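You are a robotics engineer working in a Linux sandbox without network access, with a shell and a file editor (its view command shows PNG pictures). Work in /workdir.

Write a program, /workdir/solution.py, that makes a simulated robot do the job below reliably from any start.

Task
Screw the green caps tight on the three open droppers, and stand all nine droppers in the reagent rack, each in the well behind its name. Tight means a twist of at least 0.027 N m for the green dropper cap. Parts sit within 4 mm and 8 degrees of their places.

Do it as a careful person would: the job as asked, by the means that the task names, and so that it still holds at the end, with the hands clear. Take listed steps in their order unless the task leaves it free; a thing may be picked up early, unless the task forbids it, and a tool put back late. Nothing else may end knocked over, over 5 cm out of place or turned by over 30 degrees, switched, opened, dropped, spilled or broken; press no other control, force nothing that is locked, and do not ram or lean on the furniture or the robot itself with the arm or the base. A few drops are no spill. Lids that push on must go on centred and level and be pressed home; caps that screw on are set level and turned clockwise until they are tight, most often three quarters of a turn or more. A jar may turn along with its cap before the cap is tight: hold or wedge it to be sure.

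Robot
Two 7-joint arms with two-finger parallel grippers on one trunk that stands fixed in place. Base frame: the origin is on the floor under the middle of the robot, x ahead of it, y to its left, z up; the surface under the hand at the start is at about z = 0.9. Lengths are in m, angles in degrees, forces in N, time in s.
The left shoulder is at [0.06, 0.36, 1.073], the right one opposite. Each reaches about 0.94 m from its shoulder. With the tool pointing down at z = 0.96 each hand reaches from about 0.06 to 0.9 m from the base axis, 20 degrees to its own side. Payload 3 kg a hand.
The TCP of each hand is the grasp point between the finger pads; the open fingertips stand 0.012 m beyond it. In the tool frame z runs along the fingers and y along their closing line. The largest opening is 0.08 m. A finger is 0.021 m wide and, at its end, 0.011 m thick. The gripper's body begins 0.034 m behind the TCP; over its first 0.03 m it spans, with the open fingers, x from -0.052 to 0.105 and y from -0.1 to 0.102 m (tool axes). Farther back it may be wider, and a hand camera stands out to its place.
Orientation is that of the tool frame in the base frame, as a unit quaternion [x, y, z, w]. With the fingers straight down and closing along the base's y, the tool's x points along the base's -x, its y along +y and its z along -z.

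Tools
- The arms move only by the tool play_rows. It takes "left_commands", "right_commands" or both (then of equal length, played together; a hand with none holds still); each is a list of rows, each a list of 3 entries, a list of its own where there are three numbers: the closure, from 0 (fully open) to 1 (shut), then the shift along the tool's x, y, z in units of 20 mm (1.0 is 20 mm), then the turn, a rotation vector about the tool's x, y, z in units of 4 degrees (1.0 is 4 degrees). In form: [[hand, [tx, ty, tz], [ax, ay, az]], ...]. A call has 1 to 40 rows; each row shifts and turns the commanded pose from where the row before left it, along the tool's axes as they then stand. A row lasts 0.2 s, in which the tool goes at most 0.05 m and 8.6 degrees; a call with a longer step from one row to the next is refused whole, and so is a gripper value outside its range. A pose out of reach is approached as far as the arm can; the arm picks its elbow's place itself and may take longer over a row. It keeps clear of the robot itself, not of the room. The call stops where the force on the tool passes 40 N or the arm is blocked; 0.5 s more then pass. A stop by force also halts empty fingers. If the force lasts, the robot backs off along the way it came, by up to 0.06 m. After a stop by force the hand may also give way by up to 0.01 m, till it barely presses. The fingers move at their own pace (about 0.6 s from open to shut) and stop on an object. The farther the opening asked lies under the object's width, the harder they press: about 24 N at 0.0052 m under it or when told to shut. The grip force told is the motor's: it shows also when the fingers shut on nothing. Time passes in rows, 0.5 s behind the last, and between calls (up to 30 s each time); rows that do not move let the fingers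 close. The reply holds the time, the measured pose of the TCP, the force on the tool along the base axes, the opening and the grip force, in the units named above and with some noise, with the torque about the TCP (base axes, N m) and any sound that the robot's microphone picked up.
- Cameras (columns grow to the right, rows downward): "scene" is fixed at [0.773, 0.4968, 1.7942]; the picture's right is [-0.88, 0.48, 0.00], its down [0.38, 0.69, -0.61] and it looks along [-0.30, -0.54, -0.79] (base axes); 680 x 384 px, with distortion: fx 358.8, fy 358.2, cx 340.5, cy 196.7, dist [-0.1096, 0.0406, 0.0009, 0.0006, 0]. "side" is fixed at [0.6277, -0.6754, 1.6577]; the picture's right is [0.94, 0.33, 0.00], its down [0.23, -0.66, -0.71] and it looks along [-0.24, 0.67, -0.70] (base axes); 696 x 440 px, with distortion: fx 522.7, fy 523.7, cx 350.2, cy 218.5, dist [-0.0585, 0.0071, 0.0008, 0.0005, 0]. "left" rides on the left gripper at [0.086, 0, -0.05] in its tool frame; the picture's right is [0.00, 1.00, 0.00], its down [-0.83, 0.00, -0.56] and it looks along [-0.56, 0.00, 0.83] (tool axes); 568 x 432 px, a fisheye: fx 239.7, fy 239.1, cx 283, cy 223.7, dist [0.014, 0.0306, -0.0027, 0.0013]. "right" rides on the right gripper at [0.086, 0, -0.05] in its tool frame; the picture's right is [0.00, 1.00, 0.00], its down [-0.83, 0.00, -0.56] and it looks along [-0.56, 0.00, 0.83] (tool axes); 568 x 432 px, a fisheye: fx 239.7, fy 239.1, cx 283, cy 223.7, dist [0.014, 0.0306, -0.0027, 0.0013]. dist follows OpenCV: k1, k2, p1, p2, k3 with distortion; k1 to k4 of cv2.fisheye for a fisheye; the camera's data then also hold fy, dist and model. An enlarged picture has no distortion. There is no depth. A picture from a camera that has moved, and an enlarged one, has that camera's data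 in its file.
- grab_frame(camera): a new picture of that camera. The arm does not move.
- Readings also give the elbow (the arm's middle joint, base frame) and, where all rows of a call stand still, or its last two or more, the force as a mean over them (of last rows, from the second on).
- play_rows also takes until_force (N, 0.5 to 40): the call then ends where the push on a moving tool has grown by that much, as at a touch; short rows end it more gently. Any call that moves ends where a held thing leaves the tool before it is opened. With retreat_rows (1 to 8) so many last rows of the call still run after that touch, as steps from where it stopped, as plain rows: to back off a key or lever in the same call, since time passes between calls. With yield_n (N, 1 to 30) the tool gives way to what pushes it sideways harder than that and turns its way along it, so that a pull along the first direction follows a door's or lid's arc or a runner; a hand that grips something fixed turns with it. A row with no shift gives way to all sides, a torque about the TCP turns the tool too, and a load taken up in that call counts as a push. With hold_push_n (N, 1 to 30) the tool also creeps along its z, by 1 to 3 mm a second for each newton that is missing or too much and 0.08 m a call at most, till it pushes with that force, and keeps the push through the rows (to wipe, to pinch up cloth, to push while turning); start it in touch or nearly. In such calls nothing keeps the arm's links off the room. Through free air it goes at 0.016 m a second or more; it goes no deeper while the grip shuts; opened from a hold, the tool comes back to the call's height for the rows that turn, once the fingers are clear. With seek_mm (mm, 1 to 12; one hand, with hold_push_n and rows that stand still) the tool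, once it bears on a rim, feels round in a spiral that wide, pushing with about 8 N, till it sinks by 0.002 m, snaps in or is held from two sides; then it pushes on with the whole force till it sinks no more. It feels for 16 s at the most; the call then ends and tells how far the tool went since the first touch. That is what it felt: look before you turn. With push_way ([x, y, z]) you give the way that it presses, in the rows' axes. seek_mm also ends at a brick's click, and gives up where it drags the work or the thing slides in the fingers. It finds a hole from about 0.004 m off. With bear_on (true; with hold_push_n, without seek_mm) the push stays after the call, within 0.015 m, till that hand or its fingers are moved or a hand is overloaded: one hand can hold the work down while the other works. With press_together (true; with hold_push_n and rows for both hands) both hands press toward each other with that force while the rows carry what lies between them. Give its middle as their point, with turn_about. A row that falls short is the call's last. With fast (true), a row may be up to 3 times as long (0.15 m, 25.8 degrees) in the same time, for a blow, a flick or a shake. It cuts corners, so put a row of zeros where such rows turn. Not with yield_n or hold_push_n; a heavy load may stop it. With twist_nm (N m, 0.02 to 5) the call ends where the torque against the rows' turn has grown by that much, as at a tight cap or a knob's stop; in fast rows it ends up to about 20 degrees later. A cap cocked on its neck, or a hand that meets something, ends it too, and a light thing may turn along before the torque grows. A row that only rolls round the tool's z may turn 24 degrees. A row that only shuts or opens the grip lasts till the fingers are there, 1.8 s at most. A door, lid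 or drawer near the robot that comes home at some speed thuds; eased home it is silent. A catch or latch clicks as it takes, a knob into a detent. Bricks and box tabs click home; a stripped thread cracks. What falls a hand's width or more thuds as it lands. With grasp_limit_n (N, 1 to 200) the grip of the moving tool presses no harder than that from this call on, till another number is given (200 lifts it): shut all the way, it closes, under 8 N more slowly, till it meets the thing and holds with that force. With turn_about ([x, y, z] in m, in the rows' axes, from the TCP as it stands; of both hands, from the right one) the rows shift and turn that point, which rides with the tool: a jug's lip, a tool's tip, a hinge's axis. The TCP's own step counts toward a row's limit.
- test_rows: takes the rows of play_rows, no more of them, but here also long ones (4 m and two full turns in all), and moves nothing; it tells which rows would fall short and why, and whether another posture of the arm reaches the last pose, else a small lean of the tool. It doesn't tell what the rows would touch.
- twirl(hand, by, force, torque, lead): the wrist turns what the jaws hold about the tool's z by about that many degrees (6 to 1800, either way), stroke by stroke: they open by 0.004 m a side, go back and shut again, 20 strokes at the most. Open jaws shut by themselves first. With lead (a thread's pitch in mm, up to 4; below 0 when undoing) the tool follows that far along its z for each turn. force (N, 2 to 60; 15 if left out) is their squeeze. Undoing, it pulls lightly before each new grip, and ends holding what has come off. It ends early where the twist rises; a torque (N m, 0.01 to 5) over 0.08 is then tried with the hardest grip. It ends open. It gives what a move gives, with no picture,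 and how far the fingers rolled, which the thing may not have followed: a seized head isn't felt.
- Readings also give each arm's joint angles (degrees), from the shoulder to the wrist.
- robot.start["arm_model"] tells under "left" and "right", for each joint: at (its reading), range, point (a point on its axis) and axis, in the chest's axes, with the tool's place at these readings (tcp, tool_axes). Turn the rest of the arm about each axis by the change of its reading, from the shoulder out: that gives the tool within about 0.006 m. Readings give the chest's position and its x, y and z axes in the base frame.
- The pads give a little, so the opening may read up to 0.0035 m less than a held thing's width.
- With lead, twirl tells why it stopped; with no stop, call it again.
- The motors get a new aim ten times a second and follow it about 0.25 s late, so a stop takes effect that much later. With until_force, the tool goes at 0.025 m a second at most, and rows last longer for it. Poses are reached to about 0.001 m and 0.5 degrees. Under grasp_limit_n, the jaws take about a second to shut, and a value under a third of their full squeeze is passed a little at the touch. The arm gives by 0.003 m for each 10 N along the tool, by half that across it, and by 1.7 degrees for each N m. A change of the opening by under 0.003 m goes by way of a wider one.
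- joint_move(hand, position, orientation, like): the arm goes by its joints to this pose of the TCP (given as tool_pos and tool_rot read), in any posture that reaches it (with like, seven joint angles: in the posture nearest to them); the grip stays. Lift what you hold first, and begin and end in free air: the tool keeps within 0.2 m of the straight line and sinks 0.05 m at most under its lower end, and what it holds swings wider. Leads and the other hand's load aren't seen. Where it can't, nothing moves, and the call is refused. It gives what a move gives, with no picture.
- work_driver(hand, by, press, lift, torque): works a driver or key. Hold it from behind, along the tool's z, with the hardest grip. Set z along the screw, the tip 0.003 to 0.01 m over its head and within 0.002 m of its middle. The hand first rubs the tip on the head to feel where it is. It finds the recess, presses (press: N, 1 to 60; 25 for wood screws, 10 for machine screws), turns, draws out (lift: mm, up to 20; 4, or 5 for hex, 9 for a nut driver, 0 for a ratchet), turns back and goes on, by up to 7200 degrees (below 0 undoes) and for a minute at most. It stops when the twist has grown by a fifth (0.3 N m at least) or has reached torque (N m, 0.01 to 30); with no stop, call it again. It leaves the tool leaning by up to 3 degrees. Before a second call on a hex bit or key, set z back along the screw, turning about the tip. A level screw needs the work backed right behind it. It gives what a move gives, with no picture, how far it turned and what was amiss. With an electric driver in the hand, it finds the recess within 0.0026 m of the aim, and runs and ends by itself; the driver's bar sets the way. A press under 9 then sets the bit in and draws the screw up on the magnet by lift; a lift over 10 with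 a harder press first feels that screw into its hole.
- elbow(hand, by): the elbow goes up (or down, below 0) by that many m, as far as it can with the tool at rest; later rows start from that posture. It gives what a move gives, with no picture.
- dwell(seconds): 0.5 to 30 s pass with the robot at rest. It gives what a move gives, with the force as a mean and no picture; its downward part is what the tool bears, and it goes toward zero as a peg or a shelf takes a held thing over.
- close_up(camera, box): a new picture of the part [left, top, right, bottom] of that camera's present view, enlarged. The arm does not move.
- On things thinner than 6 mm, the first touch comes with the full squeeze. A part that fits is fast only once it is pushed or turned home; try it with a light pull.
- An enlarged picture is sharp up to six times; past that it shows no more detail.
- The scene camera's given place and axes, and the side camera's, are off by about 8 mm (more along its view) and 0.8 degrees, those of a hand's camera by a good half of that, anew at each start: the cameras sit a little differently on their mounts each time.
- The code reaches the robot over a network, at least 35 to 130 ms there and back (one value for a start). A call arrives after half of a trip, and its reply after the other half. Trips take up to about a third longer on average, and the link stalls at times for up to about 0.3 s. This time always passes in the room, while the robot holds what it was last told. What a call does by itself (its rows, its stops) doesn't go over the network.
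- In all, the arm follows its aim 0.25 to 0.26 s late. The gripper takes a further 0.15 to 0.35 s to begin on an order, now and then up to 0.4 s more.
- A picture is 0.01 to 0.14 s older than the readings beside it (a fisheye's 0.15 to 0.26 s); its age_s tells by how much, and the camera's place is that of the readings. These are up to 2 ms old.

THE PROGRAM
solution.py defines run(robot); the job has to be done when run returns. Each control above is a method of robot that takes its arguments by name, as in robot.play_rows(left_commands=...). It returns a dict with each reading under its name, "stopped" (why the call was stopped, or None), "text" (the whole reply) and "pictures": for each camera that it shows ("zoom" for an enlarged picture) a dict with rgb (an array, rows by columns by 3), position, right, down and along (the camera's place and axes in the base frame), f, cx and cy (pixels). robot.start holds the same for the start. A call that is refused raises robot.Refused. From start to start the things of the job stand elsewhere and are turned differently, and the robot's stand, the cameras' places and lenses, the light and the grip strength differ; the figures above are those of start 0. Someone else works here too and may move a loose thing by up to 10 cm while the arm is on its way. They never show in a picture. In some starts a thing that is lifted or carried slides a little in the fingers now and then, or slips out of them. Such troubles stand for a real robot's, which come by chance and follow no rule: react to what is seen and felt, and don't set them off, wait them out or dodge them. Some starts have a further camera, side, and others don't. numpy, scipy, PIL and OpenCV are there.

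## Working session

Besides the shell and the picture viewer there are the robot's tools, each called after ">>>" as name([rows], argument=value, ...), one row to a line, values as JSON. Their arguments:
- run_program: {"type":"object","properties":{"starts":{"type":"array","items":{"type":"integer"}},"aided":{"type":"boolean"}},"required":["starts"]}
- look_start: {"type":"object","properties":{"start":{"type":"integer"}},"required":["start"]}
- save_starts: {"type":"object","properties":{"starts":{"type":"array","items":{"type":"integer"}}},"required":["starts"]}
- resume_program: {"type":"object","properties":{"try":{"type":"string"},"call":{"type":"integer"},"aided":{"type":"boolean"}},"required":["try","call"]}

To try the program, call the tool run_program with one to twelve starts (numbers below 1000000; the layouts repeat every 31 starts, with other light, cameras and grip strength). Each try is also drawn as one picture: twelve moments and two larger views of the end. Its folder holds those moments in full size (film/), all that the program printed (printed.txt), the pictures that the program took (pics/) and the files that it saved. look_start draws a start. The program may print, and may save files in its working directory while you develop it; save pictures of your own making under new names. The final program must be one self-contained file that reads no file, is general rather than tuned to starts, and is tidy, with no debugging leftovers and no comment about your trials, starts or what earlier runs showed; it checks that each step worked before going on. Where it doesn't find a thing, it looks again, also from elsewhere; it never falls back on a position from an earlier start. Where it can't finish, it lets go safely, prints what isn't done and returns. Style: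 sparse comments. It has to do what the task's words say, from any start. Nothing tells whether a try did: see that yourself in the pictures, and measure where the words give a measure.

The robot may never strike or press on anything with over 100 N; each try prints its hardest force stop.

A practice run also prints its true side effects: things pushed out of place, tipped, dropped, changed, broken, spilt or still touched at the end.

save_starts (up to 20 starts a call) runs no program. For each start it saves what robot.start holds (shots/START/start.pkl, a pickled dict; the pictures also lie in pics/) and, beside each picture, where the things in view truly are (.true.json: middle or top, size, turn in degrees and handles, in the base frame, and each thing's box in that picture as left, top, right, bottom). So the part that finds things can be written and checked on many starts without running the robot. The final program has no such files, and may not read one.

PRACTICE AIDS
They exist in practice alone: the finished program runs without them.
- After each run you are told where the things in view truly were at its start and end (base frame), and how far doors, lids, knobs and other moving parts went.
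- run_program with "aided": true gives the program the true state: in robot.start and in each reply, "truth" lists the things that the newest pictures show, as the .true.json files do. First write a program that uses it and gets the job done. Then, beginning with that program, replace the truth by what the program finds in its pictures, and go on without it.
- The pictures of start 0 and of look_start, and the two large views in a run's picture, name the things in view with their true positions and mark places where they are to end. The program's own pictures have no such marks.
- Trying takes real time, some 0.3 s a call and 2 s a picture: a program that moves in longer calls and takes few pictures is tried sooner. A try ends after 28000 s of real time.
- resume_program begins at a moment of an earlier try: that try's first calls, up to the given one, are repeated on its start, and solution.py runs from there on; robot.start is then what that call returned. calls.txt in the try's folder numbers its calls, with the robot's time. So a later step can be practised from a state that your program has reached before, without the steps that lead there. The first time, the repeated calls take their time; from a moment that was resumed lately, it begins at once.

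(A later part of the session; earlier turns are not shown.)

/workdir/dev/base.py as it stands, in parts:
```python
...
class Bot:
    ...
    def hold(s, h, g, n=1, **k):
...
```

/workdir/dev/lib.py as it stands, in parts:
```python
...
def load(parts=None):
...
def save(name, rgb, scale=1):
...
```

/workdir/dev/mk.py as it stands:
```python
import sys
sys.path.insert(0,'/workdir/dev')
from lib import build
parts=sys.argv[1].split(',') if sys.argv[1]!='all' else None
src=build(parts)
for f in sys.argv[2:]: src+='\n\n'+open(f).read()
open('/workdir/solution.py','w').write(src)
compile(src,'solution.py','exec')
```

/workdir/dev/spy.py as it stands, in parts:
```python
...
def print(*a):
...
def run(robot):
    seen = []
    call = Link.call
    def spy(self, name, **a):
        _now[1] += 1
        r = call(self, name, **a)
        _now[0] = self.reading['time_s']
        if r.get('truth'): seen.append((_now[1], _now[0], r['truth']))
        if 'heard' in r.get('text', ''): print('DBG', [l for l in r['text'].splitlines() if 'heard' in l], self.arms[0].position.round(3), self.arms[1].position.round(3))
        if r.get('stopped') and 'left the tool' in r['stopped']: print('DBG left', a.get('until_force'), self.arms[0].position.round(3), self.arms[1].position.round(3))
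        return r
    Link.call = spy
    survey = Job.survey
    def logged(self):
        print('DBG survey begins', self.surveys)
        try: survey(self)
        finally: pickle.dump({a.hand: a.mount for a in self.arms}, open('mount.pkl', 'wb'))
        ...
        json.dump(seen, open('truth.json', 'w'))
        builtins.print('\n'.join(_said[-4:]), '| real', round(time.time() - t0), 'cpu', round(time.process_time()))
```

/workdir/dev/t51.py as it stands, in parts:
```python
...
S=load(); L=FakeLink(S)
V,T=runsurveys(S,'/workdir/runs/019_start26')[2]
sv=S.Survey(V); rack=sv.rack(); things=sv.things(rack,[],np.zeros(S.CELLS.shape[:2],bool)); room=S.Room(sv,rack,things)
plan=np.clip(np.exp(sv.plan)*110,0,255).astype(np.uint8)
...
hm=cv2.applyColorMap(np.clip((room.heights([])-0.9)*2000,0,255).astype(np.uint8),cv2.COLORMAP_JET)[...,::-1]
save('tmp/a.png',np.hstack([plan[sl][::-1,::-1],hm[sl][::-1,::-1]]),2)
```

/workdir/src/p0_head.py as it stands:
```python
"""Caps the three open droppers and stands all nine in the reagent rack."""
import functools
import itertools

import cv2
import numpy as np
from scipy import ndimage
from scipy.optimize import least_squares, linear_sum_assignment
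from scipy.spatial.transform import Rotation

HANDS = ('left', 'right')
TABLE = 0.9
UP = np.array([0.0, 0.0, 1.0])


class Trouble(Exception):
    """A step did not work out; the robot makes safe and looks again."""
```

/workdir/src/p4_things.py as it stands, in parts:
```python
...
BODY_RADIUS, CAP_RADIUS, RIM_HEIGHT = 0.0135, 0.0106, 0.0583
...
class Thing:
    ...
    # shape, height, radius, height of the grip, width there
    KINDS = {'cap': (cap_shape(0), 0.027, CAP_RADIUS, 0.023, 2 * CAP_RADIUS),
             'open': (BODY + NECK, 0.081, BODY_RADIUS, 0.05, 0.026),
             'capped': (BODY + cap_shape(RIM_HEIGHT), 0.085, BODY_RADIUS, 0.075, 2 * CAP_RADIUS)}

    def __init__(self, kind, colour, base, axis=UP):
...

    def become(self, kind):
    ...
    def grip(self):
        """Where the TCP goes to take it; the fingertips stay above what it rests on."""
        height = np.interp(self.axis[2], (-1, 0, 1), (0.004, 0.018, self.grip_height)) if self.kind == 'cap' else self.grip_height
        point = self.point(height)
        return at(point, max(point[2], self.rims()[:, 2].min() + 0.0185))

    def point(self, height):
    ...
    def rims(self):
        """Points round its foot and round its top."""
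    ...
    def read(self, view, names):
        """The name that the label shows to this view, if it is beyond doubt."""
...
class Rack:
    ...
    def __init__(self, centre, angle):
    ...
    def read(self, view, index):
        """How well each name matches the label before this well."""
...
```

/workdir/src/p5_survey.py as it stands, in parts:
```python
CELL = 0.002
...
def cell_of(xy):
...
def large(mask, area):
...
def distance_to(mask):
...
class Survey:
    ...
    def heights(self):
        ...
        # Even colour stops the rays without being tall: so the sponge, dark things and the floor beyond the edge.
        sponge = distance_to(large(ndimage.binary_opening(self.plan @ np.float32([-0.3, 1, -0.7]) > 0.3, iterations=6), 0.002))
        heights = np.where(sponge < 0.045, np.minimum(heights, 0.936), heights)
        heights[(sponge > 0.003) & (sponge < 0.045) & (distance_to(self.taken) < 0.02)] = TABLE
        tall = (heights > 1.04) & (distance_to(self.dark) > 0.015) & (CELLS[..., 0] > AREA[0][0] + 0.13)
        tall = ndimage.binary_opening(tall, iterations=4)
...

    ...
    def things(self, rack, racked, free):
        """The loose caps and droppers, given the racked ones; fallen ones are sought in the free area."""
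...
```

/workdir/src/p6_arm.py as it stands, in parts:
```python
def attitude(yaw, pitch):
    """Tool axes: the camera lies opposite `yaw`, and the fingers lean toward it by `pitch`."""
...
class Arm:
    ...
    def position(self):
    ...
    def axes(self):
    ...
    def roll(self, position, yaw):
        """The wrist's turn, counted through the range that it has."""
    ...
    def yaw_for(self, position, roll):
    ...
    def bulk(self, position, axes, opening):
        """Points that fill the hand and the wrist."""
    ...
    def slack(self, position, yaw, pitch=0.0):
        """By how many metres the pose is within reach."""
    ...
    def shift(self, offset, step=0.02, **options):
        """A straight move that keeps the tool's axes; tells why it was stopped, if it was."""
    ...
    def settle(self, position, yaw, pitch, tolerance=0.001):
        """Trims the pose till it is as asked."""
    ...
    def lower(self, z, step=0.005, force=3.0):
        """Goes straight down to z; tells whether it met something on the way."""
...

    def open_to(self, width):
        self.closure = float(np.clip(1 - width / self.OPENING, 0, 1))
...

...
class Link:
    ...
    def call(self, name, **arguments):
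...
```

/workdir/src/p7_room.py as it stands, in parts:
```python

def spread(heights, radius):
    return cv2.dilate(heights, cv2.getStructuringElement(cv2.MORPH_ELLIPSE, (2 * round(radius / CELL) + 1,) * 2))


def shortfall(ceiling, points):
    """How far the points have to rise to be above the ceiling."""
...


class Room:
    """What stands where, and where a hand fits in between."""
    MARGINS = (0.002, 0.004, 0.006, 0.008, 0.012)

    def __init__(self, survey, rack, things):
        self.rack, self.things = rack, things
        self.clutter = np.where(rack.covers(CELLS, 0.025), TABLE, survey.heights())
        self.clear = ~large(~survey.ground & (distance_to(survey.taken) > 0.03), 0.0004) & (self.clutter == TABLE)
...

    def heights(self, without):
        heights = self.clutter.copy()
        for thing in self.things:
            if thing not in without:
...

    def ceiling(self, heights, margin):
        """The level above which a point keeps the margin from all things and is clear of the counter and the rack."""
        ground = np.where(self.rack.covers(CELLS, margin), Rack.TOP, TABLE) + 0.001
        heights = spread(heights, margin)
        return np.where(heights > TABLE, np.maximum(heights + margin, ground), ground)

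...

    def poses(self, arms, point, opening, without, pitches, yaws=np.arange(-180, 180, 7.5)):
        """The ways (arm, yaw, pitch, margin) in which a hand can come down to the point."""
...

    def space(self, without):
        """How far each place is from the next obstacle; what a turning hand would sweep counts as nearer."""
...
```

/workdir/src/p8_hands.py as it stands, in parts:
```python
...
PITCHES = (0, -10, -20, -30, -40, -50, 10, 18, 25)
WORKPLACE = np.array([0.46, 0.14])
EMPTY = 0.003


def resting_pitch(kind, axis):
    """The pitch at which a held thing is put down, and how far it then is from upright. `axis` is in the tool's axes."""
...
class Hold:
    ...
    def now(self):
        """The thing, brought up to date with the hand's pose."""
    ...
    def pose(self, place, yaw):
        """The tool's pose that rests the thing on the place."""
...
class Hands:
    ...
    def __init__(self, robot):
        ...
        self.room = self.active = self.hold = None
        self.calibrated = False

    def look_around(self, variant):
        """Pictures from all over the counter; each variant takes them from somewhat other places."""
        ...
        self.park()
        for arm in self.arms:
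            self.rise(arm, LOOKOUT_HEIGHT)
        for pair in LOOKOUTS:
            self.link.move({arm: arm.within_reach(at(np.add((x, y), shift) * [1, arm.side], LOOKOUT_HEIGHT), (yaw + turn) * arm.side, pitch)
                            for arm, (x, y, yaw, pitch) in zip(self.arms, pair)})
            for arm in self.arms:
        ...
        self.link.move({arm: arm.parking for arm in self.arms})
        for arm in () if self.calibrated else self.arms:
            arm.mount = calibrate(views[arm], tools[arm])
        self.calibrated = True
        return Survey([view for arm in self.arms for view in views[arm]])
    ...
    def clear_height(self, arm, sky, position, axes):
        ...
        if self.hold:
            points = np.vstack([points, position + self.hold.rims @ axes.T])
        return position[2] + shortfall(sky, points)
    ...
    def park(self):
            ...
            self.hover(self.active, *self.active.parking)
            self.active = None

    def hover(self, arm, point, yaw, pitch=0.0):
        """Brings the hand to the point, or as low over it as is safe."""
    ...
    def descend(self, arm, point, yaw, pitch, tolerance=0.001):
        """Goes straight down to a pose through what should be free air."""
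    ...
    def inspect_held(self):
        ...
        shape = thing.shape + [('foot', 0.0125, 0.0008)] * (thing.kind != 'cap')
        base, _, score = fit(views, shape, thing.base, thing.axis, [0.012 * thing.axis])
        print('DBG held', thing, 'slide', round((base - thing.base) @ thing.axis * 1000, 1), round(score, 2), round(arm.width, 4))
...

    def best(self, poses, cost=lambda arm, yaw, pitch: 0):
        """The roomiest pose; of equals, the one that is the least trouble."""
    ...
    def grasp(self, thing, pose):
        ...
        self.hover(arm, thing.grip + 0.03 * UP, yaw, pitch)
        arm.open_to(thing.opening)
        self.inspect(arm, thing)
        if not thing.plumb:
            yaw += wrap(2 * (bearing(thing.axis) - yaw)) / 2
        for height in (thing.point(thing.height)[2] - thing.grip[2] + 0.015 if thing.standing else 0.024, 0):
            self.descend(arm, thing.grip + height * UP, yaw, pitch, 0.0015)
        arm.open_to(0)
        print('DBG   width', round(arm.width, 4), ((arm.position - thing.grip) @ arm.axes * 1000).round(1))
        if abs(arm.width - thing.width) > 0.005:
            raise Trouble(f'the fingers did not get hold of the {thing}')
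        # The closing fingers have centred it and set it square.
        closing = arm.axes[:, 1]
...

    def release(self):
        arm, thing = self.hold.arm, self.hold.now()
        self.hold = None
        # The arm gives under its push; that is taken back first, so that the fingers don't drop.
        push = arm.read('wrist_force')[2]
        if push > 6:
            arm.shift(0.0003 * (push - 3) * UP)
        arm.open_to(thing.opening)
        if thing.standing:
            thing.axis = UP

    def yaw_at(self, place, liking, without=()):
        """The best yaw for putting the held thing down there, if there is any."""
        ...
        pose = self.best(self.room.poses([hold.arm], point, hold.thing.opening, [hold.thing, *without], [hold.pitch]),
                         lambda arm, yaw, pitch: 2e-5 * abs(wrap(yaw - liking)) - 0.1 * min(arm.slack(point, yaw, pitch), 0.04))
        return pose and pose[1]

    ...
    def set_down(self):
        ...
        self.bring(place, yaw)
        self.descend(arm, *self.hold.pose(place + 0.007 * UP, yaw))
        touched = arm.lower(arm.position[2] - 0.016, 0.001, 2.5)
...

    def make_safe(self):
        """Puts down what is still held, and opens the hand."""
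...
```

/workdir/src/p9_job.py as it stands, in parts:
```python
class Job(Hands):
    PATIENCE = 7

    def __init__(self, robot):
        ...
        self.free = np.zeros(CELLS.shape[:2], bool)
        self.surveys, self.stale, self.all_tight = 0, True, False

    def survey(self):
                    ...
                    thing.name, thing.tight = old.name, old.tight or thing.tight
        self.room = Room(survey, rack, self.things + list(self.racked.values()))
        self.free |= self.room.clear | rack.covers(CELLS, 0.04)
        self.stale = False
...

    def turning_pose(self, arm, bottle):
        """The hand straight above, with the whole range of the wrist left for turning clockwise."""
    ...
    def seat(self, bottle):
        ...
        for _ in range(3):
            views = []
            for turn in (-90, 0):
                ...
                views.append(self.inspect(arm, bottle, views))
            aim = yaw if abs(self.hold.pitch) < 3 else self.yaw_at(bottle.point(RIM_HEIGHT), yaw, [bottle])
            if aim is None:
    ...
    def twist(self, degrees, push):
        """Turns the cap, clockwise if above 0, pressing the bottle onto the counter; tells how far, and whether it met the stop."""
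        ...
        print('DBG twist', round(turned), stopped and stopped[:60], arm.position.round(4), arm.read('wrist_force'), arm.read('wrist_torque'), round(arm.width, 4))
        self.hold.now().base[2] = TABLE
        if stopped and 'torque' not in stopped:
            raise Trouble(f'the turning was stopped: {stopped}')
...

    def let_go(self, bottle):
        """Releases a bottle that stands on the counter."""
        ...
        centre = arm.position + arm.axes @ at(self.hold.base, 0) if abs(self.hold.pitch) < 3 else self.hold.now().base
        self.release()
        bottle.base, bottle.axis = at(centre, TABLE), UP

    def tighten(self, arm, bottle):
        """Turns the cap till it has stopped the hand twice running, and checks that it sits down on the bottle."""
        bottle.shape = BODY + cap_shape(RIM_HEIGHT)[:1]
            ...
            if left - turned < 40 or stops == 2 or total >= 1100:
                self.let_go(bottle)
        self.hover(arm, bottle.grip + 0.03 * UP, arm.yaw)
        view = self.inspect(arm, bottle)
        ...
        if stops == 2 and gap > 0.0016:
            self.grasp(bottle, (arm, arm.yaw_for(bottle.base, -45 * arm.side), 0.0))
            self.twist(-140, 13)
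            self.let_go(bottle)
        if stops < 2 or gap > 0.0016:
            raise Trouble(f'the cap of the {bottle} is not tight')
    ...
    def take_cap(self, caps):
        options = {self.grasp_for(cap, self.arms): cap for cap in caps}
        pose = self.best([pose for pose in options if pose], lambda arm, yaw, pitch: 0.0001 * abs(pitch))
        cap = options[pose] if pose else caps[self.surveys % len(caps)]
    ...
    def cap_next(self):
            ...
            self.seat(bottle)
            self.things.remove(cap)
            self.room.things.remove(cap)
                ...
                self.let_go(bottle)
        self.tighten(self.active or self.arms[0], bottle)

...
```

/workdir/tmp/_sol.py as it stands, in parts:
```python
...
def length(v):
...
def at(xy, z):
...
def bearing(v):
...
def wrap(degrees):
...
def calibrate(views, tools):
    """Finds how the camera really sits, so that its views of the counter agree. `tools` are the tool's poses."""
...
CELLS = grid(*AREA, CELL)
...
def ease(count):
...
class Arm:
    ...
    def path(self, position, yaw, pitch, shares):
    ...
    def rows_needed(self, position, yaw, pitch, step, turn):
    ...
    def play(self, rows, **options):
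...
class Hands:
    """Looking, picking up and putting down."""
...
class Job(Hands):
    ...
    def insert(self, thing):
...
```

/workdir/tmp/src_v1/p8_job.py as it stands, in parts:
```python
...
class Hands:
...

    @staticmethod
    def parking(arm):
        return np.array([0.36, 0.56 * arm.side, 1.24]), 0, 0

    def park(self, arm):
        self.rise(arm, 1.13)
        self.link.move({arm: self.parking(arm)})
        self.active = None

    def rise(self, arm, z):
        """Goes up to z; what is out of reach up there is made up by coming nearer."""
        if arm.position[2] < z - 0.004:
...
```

```bash
cd /workdir; python3 - <<'E'
def sub(p, *pairs):
    s=open(p).read()
    for a,b in pairs:
        if isinstance(a,tuple):
            i=s.index(a[0]); j=s.index(a[1],i); s=s[:i]+b+s[j:]
        else:
            assert a in s,(p,a); s=s.replace(a,b)
    open(p,'w').write(s)
sub('src/p0_head.py',("import functools\n","import collections\nimport functools\n"))
sub('src/p4_things.py',("CAP_RADIUS, 0.023, 2 * CAP_RADIUS)","CAP_RADIUS, 0.0185, 2 * CAP_RADIUS)"),("BODY_RADIUS, 0.075, 2 * CAP","BODY_RADIUS, 0.069, 2 * CAP"),
 ("        height = np.interp(self.axis[2], (-1, 0, 1), (0.004, 0.018, self.grip_height)) if self.kind == 'cap' else self.grip_height\n        point = self.point(height)\n","        point = self.point(self.grip_height)\n"))
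sub('src/p5_survey.py',("        tall = (heights > 1.04)","        heights[(distance_to(self.taken) < 0.03) & ~large(heights > TABLE, 0.0002)] = TABLE\n        tall = (heights > 1.04)"))
sub('src/p6_arm.py',("    def open_to(self, width):",'''    def unwind(self):
        """Round trips wind the shoulder's joints toward their limits; this turns them back, in the parking pose."""
        if max(abs(self.read('joint angles')[joint]) for joint in (0, 2)) > 45:
            self.link.call('joint_move', hand=self.hand, position=self.parking[0].tolist(), orientation=[0, 1, 0, 0],
                           like=[0, -38, 0, 127, 0, 90, 0])

    def open_to(self, width):'''))
sub('src/p7_room.py',
 (("def spread(","def shortfall("),'''Pose = collections.namedtuple('Pose', 'arm yaw pitch lift margin', defaults=(0.0, 0.0, 0.0))


def disc(radius):
    return cv2.getStructuringElement(cv2.MORPH_ELLIPSE, (2 * round(radius / CELL) + 1,) * 2)


'''),
 ("    MARGINS = (0.002, 0.004, 0.006, 0.008, 0.012)\n","    # The clutter looks larger than it is, so a margin below zero may still do.\n    MARGINS = (-0.016, -0.012, -0.008, -0.004, 0.002, 0.004, 0.006, 0.008, 0.012)\n"),
 ("    def __init__(self, survey, rack, things):\n        self.rack, self.things = rack, things\n","    def __init__(self, survey, rack, things, daring):\n        self.rack, self.things, self.margins = rack, things, self.MARGINS[max(4 - daring, 0):]\n"),
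 ("    def heights(self, without):\n        heights = self.clutter.copy()\n","    def heights(self, without, shrink=0.0):\n        heights = cv2.erode(self.clutter, disc(shrink))\n"),
 ("heights = spread(heights, margin)","heights = cv2.dilate(heights, disc(margin))"),
 (("    def poses(","    def space("),'''    def poses(self, arms, point, opening, without, pitches, yaws=np.arange(-180, 180, 7.5), lifts=(0.0,)):
        """The ways in which a hand can come down to the point, or to one that is `lift` higher."""
        heights, sky = self.heights(without), self.sky(without)
        ceilings = [self.ceiling(heights if margin > 0 else self.heights(without, -margin), max(margin, 0.002))
                    for margin in self.margins]
        found = []
        for arm, yaw, pitch, lift in itertools.product(arms, yaws, pitches, lifts):
            tool = point + lift * UP
            if arm.slack(tool, yaw, pitch) > 0.004:
                points = arm.bulk(tool, attitude(yaw, pitch), opening)
                cells = cell_of(points)
                kept = sum((ceiling[cells] < points[:, 2]).all() for ceiling in ceilings)
                if kept and arm.slack(tool + max(shortfall(sky, points), 0.04) * UP, yaw, pitch) > 0:
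                    found.append(Pose(arm, yaw, pitch, lift, self.margins[kept - 1]))
        return found

'''))
sub('src/p8_hands.py',
 ("EMPTY = 0.003\n","EMPTY, SLIDE = 0.003, 0.02\n"),
 ("        self.calibrated = False\n\n","        self.calibrated, self.failed = False, []\n\n"),
 ("        for arm in () if self.calibrated else self.arms:\n            arm.mount = calibrate(views[arm], tools[arm])\n",
  "        for arm in self.arms:\n            arm.unwind()\n            if not self.calibrated:\n                arm.mount = calibrate(views[arm], tools[arm])\n"),
 ("position + self.hold.rims @ axes.T])","position + self.hold.rims @ axes.T - 0.6 * SLIDE * UP])"),
 ("            self.active = None\n\n    def hover","            self.active.unwind()\n            self.active = None\n\n    def hover"),
 ("[0.012 * thing.axis])","[SLIDE * thing.axis])"),
 (("    def best(","        arm.open_to(thing.opening)\n        self.inspect"),'''    def best(self, poses, cost):
        """The roomiest pose; of equals, the one that is the least trouble."""
        return max(poses, key=lambda pose: pose.margin + 0.0005 * (pose.arm is self.active) - cost(*pose[:4]), default=None)

    def grasp_for(self, thing, arms, pitches=PITCHES, without=()):
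        """The best way to take the thing; one that doesn't stand is taken so that it can be turned upright."""
        failed = [pose for point, pose in self.failed if length(point - thing.grip) < 0.01]

        def cost(arm, yaw, pitch, lift):
            total = 0.7 * lift + 4e-6 * abs(arm.roll(thing.base, yaw) - arm.roll(arm.position, arm.yaw))
            total += 0.015 * sum(arm is old.arm and abs(wrap(yaw - old.yaw)) + 2 * abs(pitch - old.pitch) < 35 for old in failed)
            if thing.standing:
                return total + 0.0001 * abs(pitch) + 0.002 * bool(pitch)
            resting, tilt = resting_pitch(thing.kind, thing.axis @ attitude(yaw, pitch))
            return total + 0.0003 * tilt + 0.00005 * abs(resting)

        yaws = np.arange(-180, 180, 7.5) if thing.plumb else bearing(thing.axis) + np.array([0, 180])
        pitches = pitches if thing.standing else range(-50, 31, 5 + 5 * thing.plumb)
        lifts = (0.0, 0.005) if thing.plumb else (0.0,)
        return self.best(self.room.poses(arms, thing.grip, thing.opening, [thing, *without], pitches, yaws, lifts), cost)

    def grasp(self, thing, pose):
        arm, yaw, pitch, lift, _ = pose
        print('DBG grasp', thing, arm.hand, *np.round(pose[1:], 3), thing.axis.round(2), np.round(arm.read('joint angles'))[[0, 2]])
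        self.failed.append((thing.grip, pose))
        self.hover(arm, thing.grip + 0.035 * UP, yaw, pitch)
'''),
 (("        for height in (thing.point(thing.height)[2]","        arm.open_to(0)\n"),'''        for z in (thing.rims()[:, 2].max() + 0.017, thing.grip[2] + lift):
            self.descend(arm, at(thing.grip, z), yaw, pitch, 0.0015)
'''),
 ("        # The closing fingers","        self.failed.pop()\n        # The closing fingers"),
 (("    def release(self):","    def yaw_at"),'''    def release(self):
        arm, thing = self.hold.arm, self.hold.now()
        self.hold = None
        # The arm gives under its push; that is taken back first, so that the fingers don't drop.
        push = arm.read('wrist_force')[2]
        if push > 6:
            arm.shift(0.0003 * (push - 3) * UP)
        arm.open_to(thing.opening)
        if thing.standing:
            thing.base, thing.axis = at(thing.middle, TABLE), UP

'''),
 ("lambda arm, yaw, pitch: 2e-5","lambda arm, yaw, pitch, _: 2e-5"),("return pose and pose[1]","return pose and pose.yaw"),
 (("        self.descend(arm, *self.hold.pose(place + 0.007","    def make_safe"),'''        point, yaw, pitch = self.hold.pose(place, yaw)
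        arm.settle(at(point, arm.position[2]), yaw, pitch)
        touched = arm.lower(point[2] + 0.007) or arm.lower(point[2] - SLIDE, 0.001, 2.5)
        thing = self.hold.now()
        print('DBG set down', touched, thing.base.round(4), thing.axis.round(2), round(yaw), round(self.hold.pitch))
        if not touched:
            raise Trouble(f'the {thing} does not reach the counter')
        self.release()

'''))
sub('src/p9_job.py',
 ("self.surveys, self.stale, self.all_tight = 0, True, False","self.surveys, self.idle, self.stale, self.all_tight = 0, 0, True, False"),
 ("self.things + list(self.racked.values()))\n","self.things + list(self.racked.values()), max(self.idle - 2, 0))\n"),
 (("    def turning_pose(","            views = []"),'''    @staticmethod
    def turning_pose(arm, bottle, roll=145):
        """The hand straight above; as given, the whole range of the wrist is left for turning clockwise."""
        return Pose(arm, arm.yaw_for(bottle.base, roll - 45 * arm.side), 0.0, 0.006)

    def seat(self, bottle):
        """Sets the held cap on the bottle's neck; one that lands on the neck's rim is lifted and set anew."""
        arm = self.hold.arm
        yaw = self.turning_pose(arm, bottle, 90).yaw
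        for _ in range(3):
'''),
 ("aim = yaw if abs(self.hold.pitch) < 3 else self.yaw_at(","aim = self.yaw_at("),
 ("        self.hold.now().base[2] = TABLE\n",""),
 (("    def let_go(","    def tighten("),""),
 ("self.let_go(bottle)\n        self.hover","self.release()\n        self.hover"),
 ("            self.grasp(bottle, (arm, arm.yaw_for(bottle.base, -45 * arm.side), 0.0))\n            self.twist(-140, 13)\n            self.let_go(bottle)\n","            self.grasp(bottle, self.turning_pose(arm, bottle, 0))\n            self.twist(-140, 13)\n            self.release()\n"),
 ("self.hover(arm, bottle.grip + 0.03 * UP, arm.yaw)","self.hover(arm, bottle.grip + 0.035 * UP, arm.yaw)"),
 ("lambda arm, yaw, pitch: 0.0001 * abs(pitch))","lambda arm, yaw, pitch, lift: 0.0001 * abs(pitch) + lift)"),
 (("            self.things.remove(cap)","        self.tighten(self.active"),'''            self.release()
            self.things.remove(cap)
            self.room.things.remove(cap)
            bottle.become('capped')
'''),
 ("PATIENCE = 7","PATIENCE = 9"))
E
grep -n "def grip" -A5 src/p4_things.py; python3 dev/mk.py all dev/spy.py; sed -i 's/room=S.Room(sv,rack,things)/room=S.Room(sv,rack,things,0)/' dev/cache3.py dev/t51.py; python3 dev/t51.py | grep -v DBG | head -6
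```

```text
94:    def grip(self):
95-        """Where the TCP goes to take it; the fingertips stay above what it rests on."""
96-        point = self.point(self.grip_height)
97-        return at(point, max(point[2], self.rims()[:, 2].min() + 0.0185))
98-
99-    def point(self, height):
  l -50 10 (2, 165.0, 23, 129, 23, [0.859, 0.058, 0.936])
  l -40 9 (16, 150.0, 5, 93, 6, [0.857, 0.061, 0.922])
  l -30 9 (13, 142.5, -3, 96, -2, [0.862, 0.06, 0.925])
  l -20 6 (11, 142.5, -1, 112, -12, [0.862, 0.06, 0.927])
  l 25 11 (12, -60.0, -1, 46, -3, [0.875, 0.052, 0.926])
  l 30 13 (13, -67.5, 1, 47, 0, [0.879, 0.049, 0.925])
```

```bash
cd /workdir; python3 - <<'E'
p='src/p5_survey.py'; s=open(p).read()
s=s.replace("heights[(sponge > 0.003) & (sponge < 0.045) & (distance_to(self.taken) < 0.02)] = TABLE","heights[(sponge > 0.003) & (sponge < np.where(distance_to(self.taken) < 0.02, 0.045, 0.025))] = TABLE")
open(p,'w').write(s)
s=open('dev/t51.py').read()
s=s.replace("save('tmp/a.png',np.hstack([plan[sl][::-1,::-1],hm[sl][::-1,::-1]]),2)","pl=plan.copy(); m=(room.clutter>0.9); pl[m&~S.ndimage.binary_erosion(m)]=(255,0,0)\nsave('tmp/a.png',np.hstack([pl[sl][::-1,::-1],hm[sl][::-1,::-1]]),2)\nprint([q for q in T if 'sponge' in q['name']][:1])")
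open('dev/t51.py','w').write(s)
E
python3 dev/t51.py | grep -v DBG | sed -n '1,2p;5p;$p' | cut -c1-250
```

```text
  l -50 10 (2, 165.0, 23, 129, 23, [0.859, 0.058, 0.936])
  l -40 9 (16, 150.0, 5, 93, 6, [0.857, 0.061, 0.922])
  l 25 11 (12, -60.0, -1, 46, -3, [0.875, 0.052, 0.926])
[]
```

View /workdir/tmp/a.png

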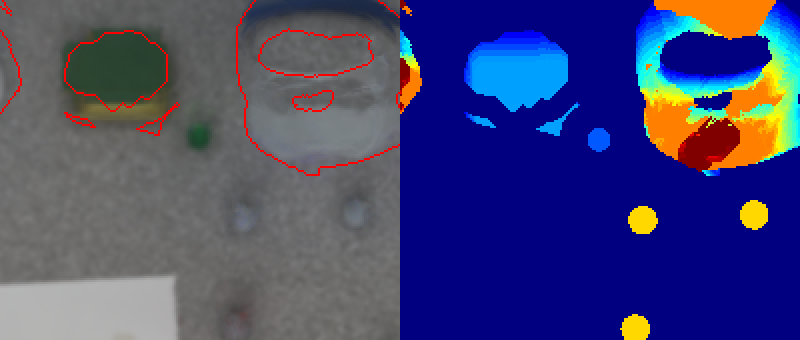

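```bash
cd /workdir; cat > dev/t52.py <<'E'
import sys; sys.path.insert(0,'/workdir/dev')
from lib import *
S=load()
R={}
for n in 'ABC': R.update(pickle.load(open(f'tmp/rooms{n}.pkl','rb')))
for th in (0.15,0.22):
  o=[]
  for st,(room,T,plan) in sorted(R.items()):
    p=np.log(plan/110+1e-3).astype(np.float32)
    m=S.large(S.ndimage.binary_opening(p@np.float32([-0.3,1,-0.7])>th,np.ones((7,7))),0.002)
    lab,n=S.ndimage.label(m)
    o.append('+'.join('%dx%d:%.2f'%(*sorted(np.array(r[1])*1000),(lab==k).sum()*4e-6/np.prod(r[1])) for k in range(1,n+1) for r in [cv2.minAreaRect(S.CELLS[lab==k].astype(np.float32))]))
  print(th,' '.join(o))
E
python3 dev/t52.py
```

```text
0.15 90x101:0.90 82x101:0.99 82x106:0.98 82x97:1.00 86x107:0.90 90x111:0.86 87x101:0.91 90x109:0.87 82x104:0.98 79x107:0.95 84x101:0.93 82x101:0.98 82x101:0.96 84x101:0.93 87x101:0.91 82x104:0.95 89x108:0.89 82x105:0.93 87x109:0.87 90x99:0.92 90x101:0.89 91x99:0.89 90x101:0.92 87x101:0.91 82x101:0.97
0.22 85x97:0.89 79x97:0.98 79x104:0.96 79x98:0.96 82x99:0.89 85x105:0.85 83x97:0.89 85x103:0.87 79x101:0.96 78x101:0.92 74x96:0.96 79x95:1.00 79x95:0.92 75x99:0.97 85x95:0.91 78x100:0.94 86x101:0.90 79x99:0.92 82x97:0.88 85x97:0.90 85x93:0.88 86x97:0.87 85x99:0.88 83x99:0.90 77x97:0.96
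```

```bash
cd /workdir; python3 - <<'E'
p='src/p5_survey.py'; s=open(p).read()
i=s.index("        sponge = distance_to("); j=s.index("        tall = (heights > 1.04)")
s=s[:i]+'''        sponge = ndimage.binary_opening(self.plan @ np.float32([-0.3, 1, -0.7]) > 0.16, np.ones((7, 7)))
        sponge = distance_to(large(sponge, 0.004))
        heights = np.where(sponge < 0.025, np.where(sponge < 0.003, 0.936, TABLE), heights)
        heights[(distance_to(self.taken) < 0.03) & ~large(heights > TABLE, 0.0002)] = TABLE
'''+s[j:]
open(p,'w').write(s)
E
python3 dev/t51.py | grep -v DBG | sed -n '1,6p' | cut -c1-150
cat > dev/drop.py <<'E'
_run2 = run
def run(robot):
    rng = np.random.default_rng(int(abs(robot.start['left_tool_pos'][0] * 1e4 + robot.start['right_tool_pos'][1] * 1e6)) + SEED)
    plan = {'open': rng.integers(1, 4), 'cap': rng.integers(1, 4), 'capped': rng.integers(1, 9)}
    count = dict.fromkeys(plan, 0)
    bring = Hands.bring
    def dropping(self, place, yaw):
        hold = self.hold; arm = hold.arm; kind = hold.thing.kind
        count[kind] += 1
        if count[kind] == plan[kind]:
            move = self.link.move
            def cut(goals, **k):
                goal = goals.get(arm)
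                if goal is not None and length(goal[0][:2] - arm.position[:2]) > 0.03:
                    del self.link.move
                    share = float(np.clip(rng.uniform(-0.1, 1.1), 0.02, 0.98))
                    n = int(np.ceil(arm.rows_needed(*goal, 0.04, 15))) + 2
                    rows = arm.rows(arm.path(*goal, ease(n)))[:36]
                    at_row = int(share * len(rows))
                    for r in rows[at_row:]: r[0] = 1 - (arm.width + 0.008) / 0.08
                    arm.play(rows + [[rows[-1][0], [0, 0, 0], [0, 0, 0]]] * 3, fast=True)
                    print('DBG INJECTED DROP', kind, round(share, 2))
                    arm.open_to(0)
                    return
                return move(goals, **k)
            self.link.move = cut
        return bring(self, place, yaw)
    Hands.bring = dropping
    _run2(robot)
SEED = 0
E
python3 dev/mk.py all dev/spy.py dev/drop.py; sed -i 's/_said\[-4:\]/_said[-1:]/' dev/spy.py; python3 dev/mk.py all dev/spy.py dev/drop.py
```

```text
  l -50 10 (-6, 157.5, 16, 114, 16, [0.845, 0.006, 0.907])
  l -40 9 (-6, 157.5, 16, 119, 16, [0.843, 0.007, 0.907])
  l -30 9 (1, 142.5, -3, 96, -2, [0.869, 0.12, 0.937])
  l -20 6 (4, 150.0, 0, 122, -13, [0.874, 0.051, 0.934])
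  l 25 11 (3, -30.0, 14, 121, 4, [0.873, 0.052, 0.935])
  l 30 13 (1, -37.5, 24, 96, 20, [0.869, 0.12, 0.937])
```

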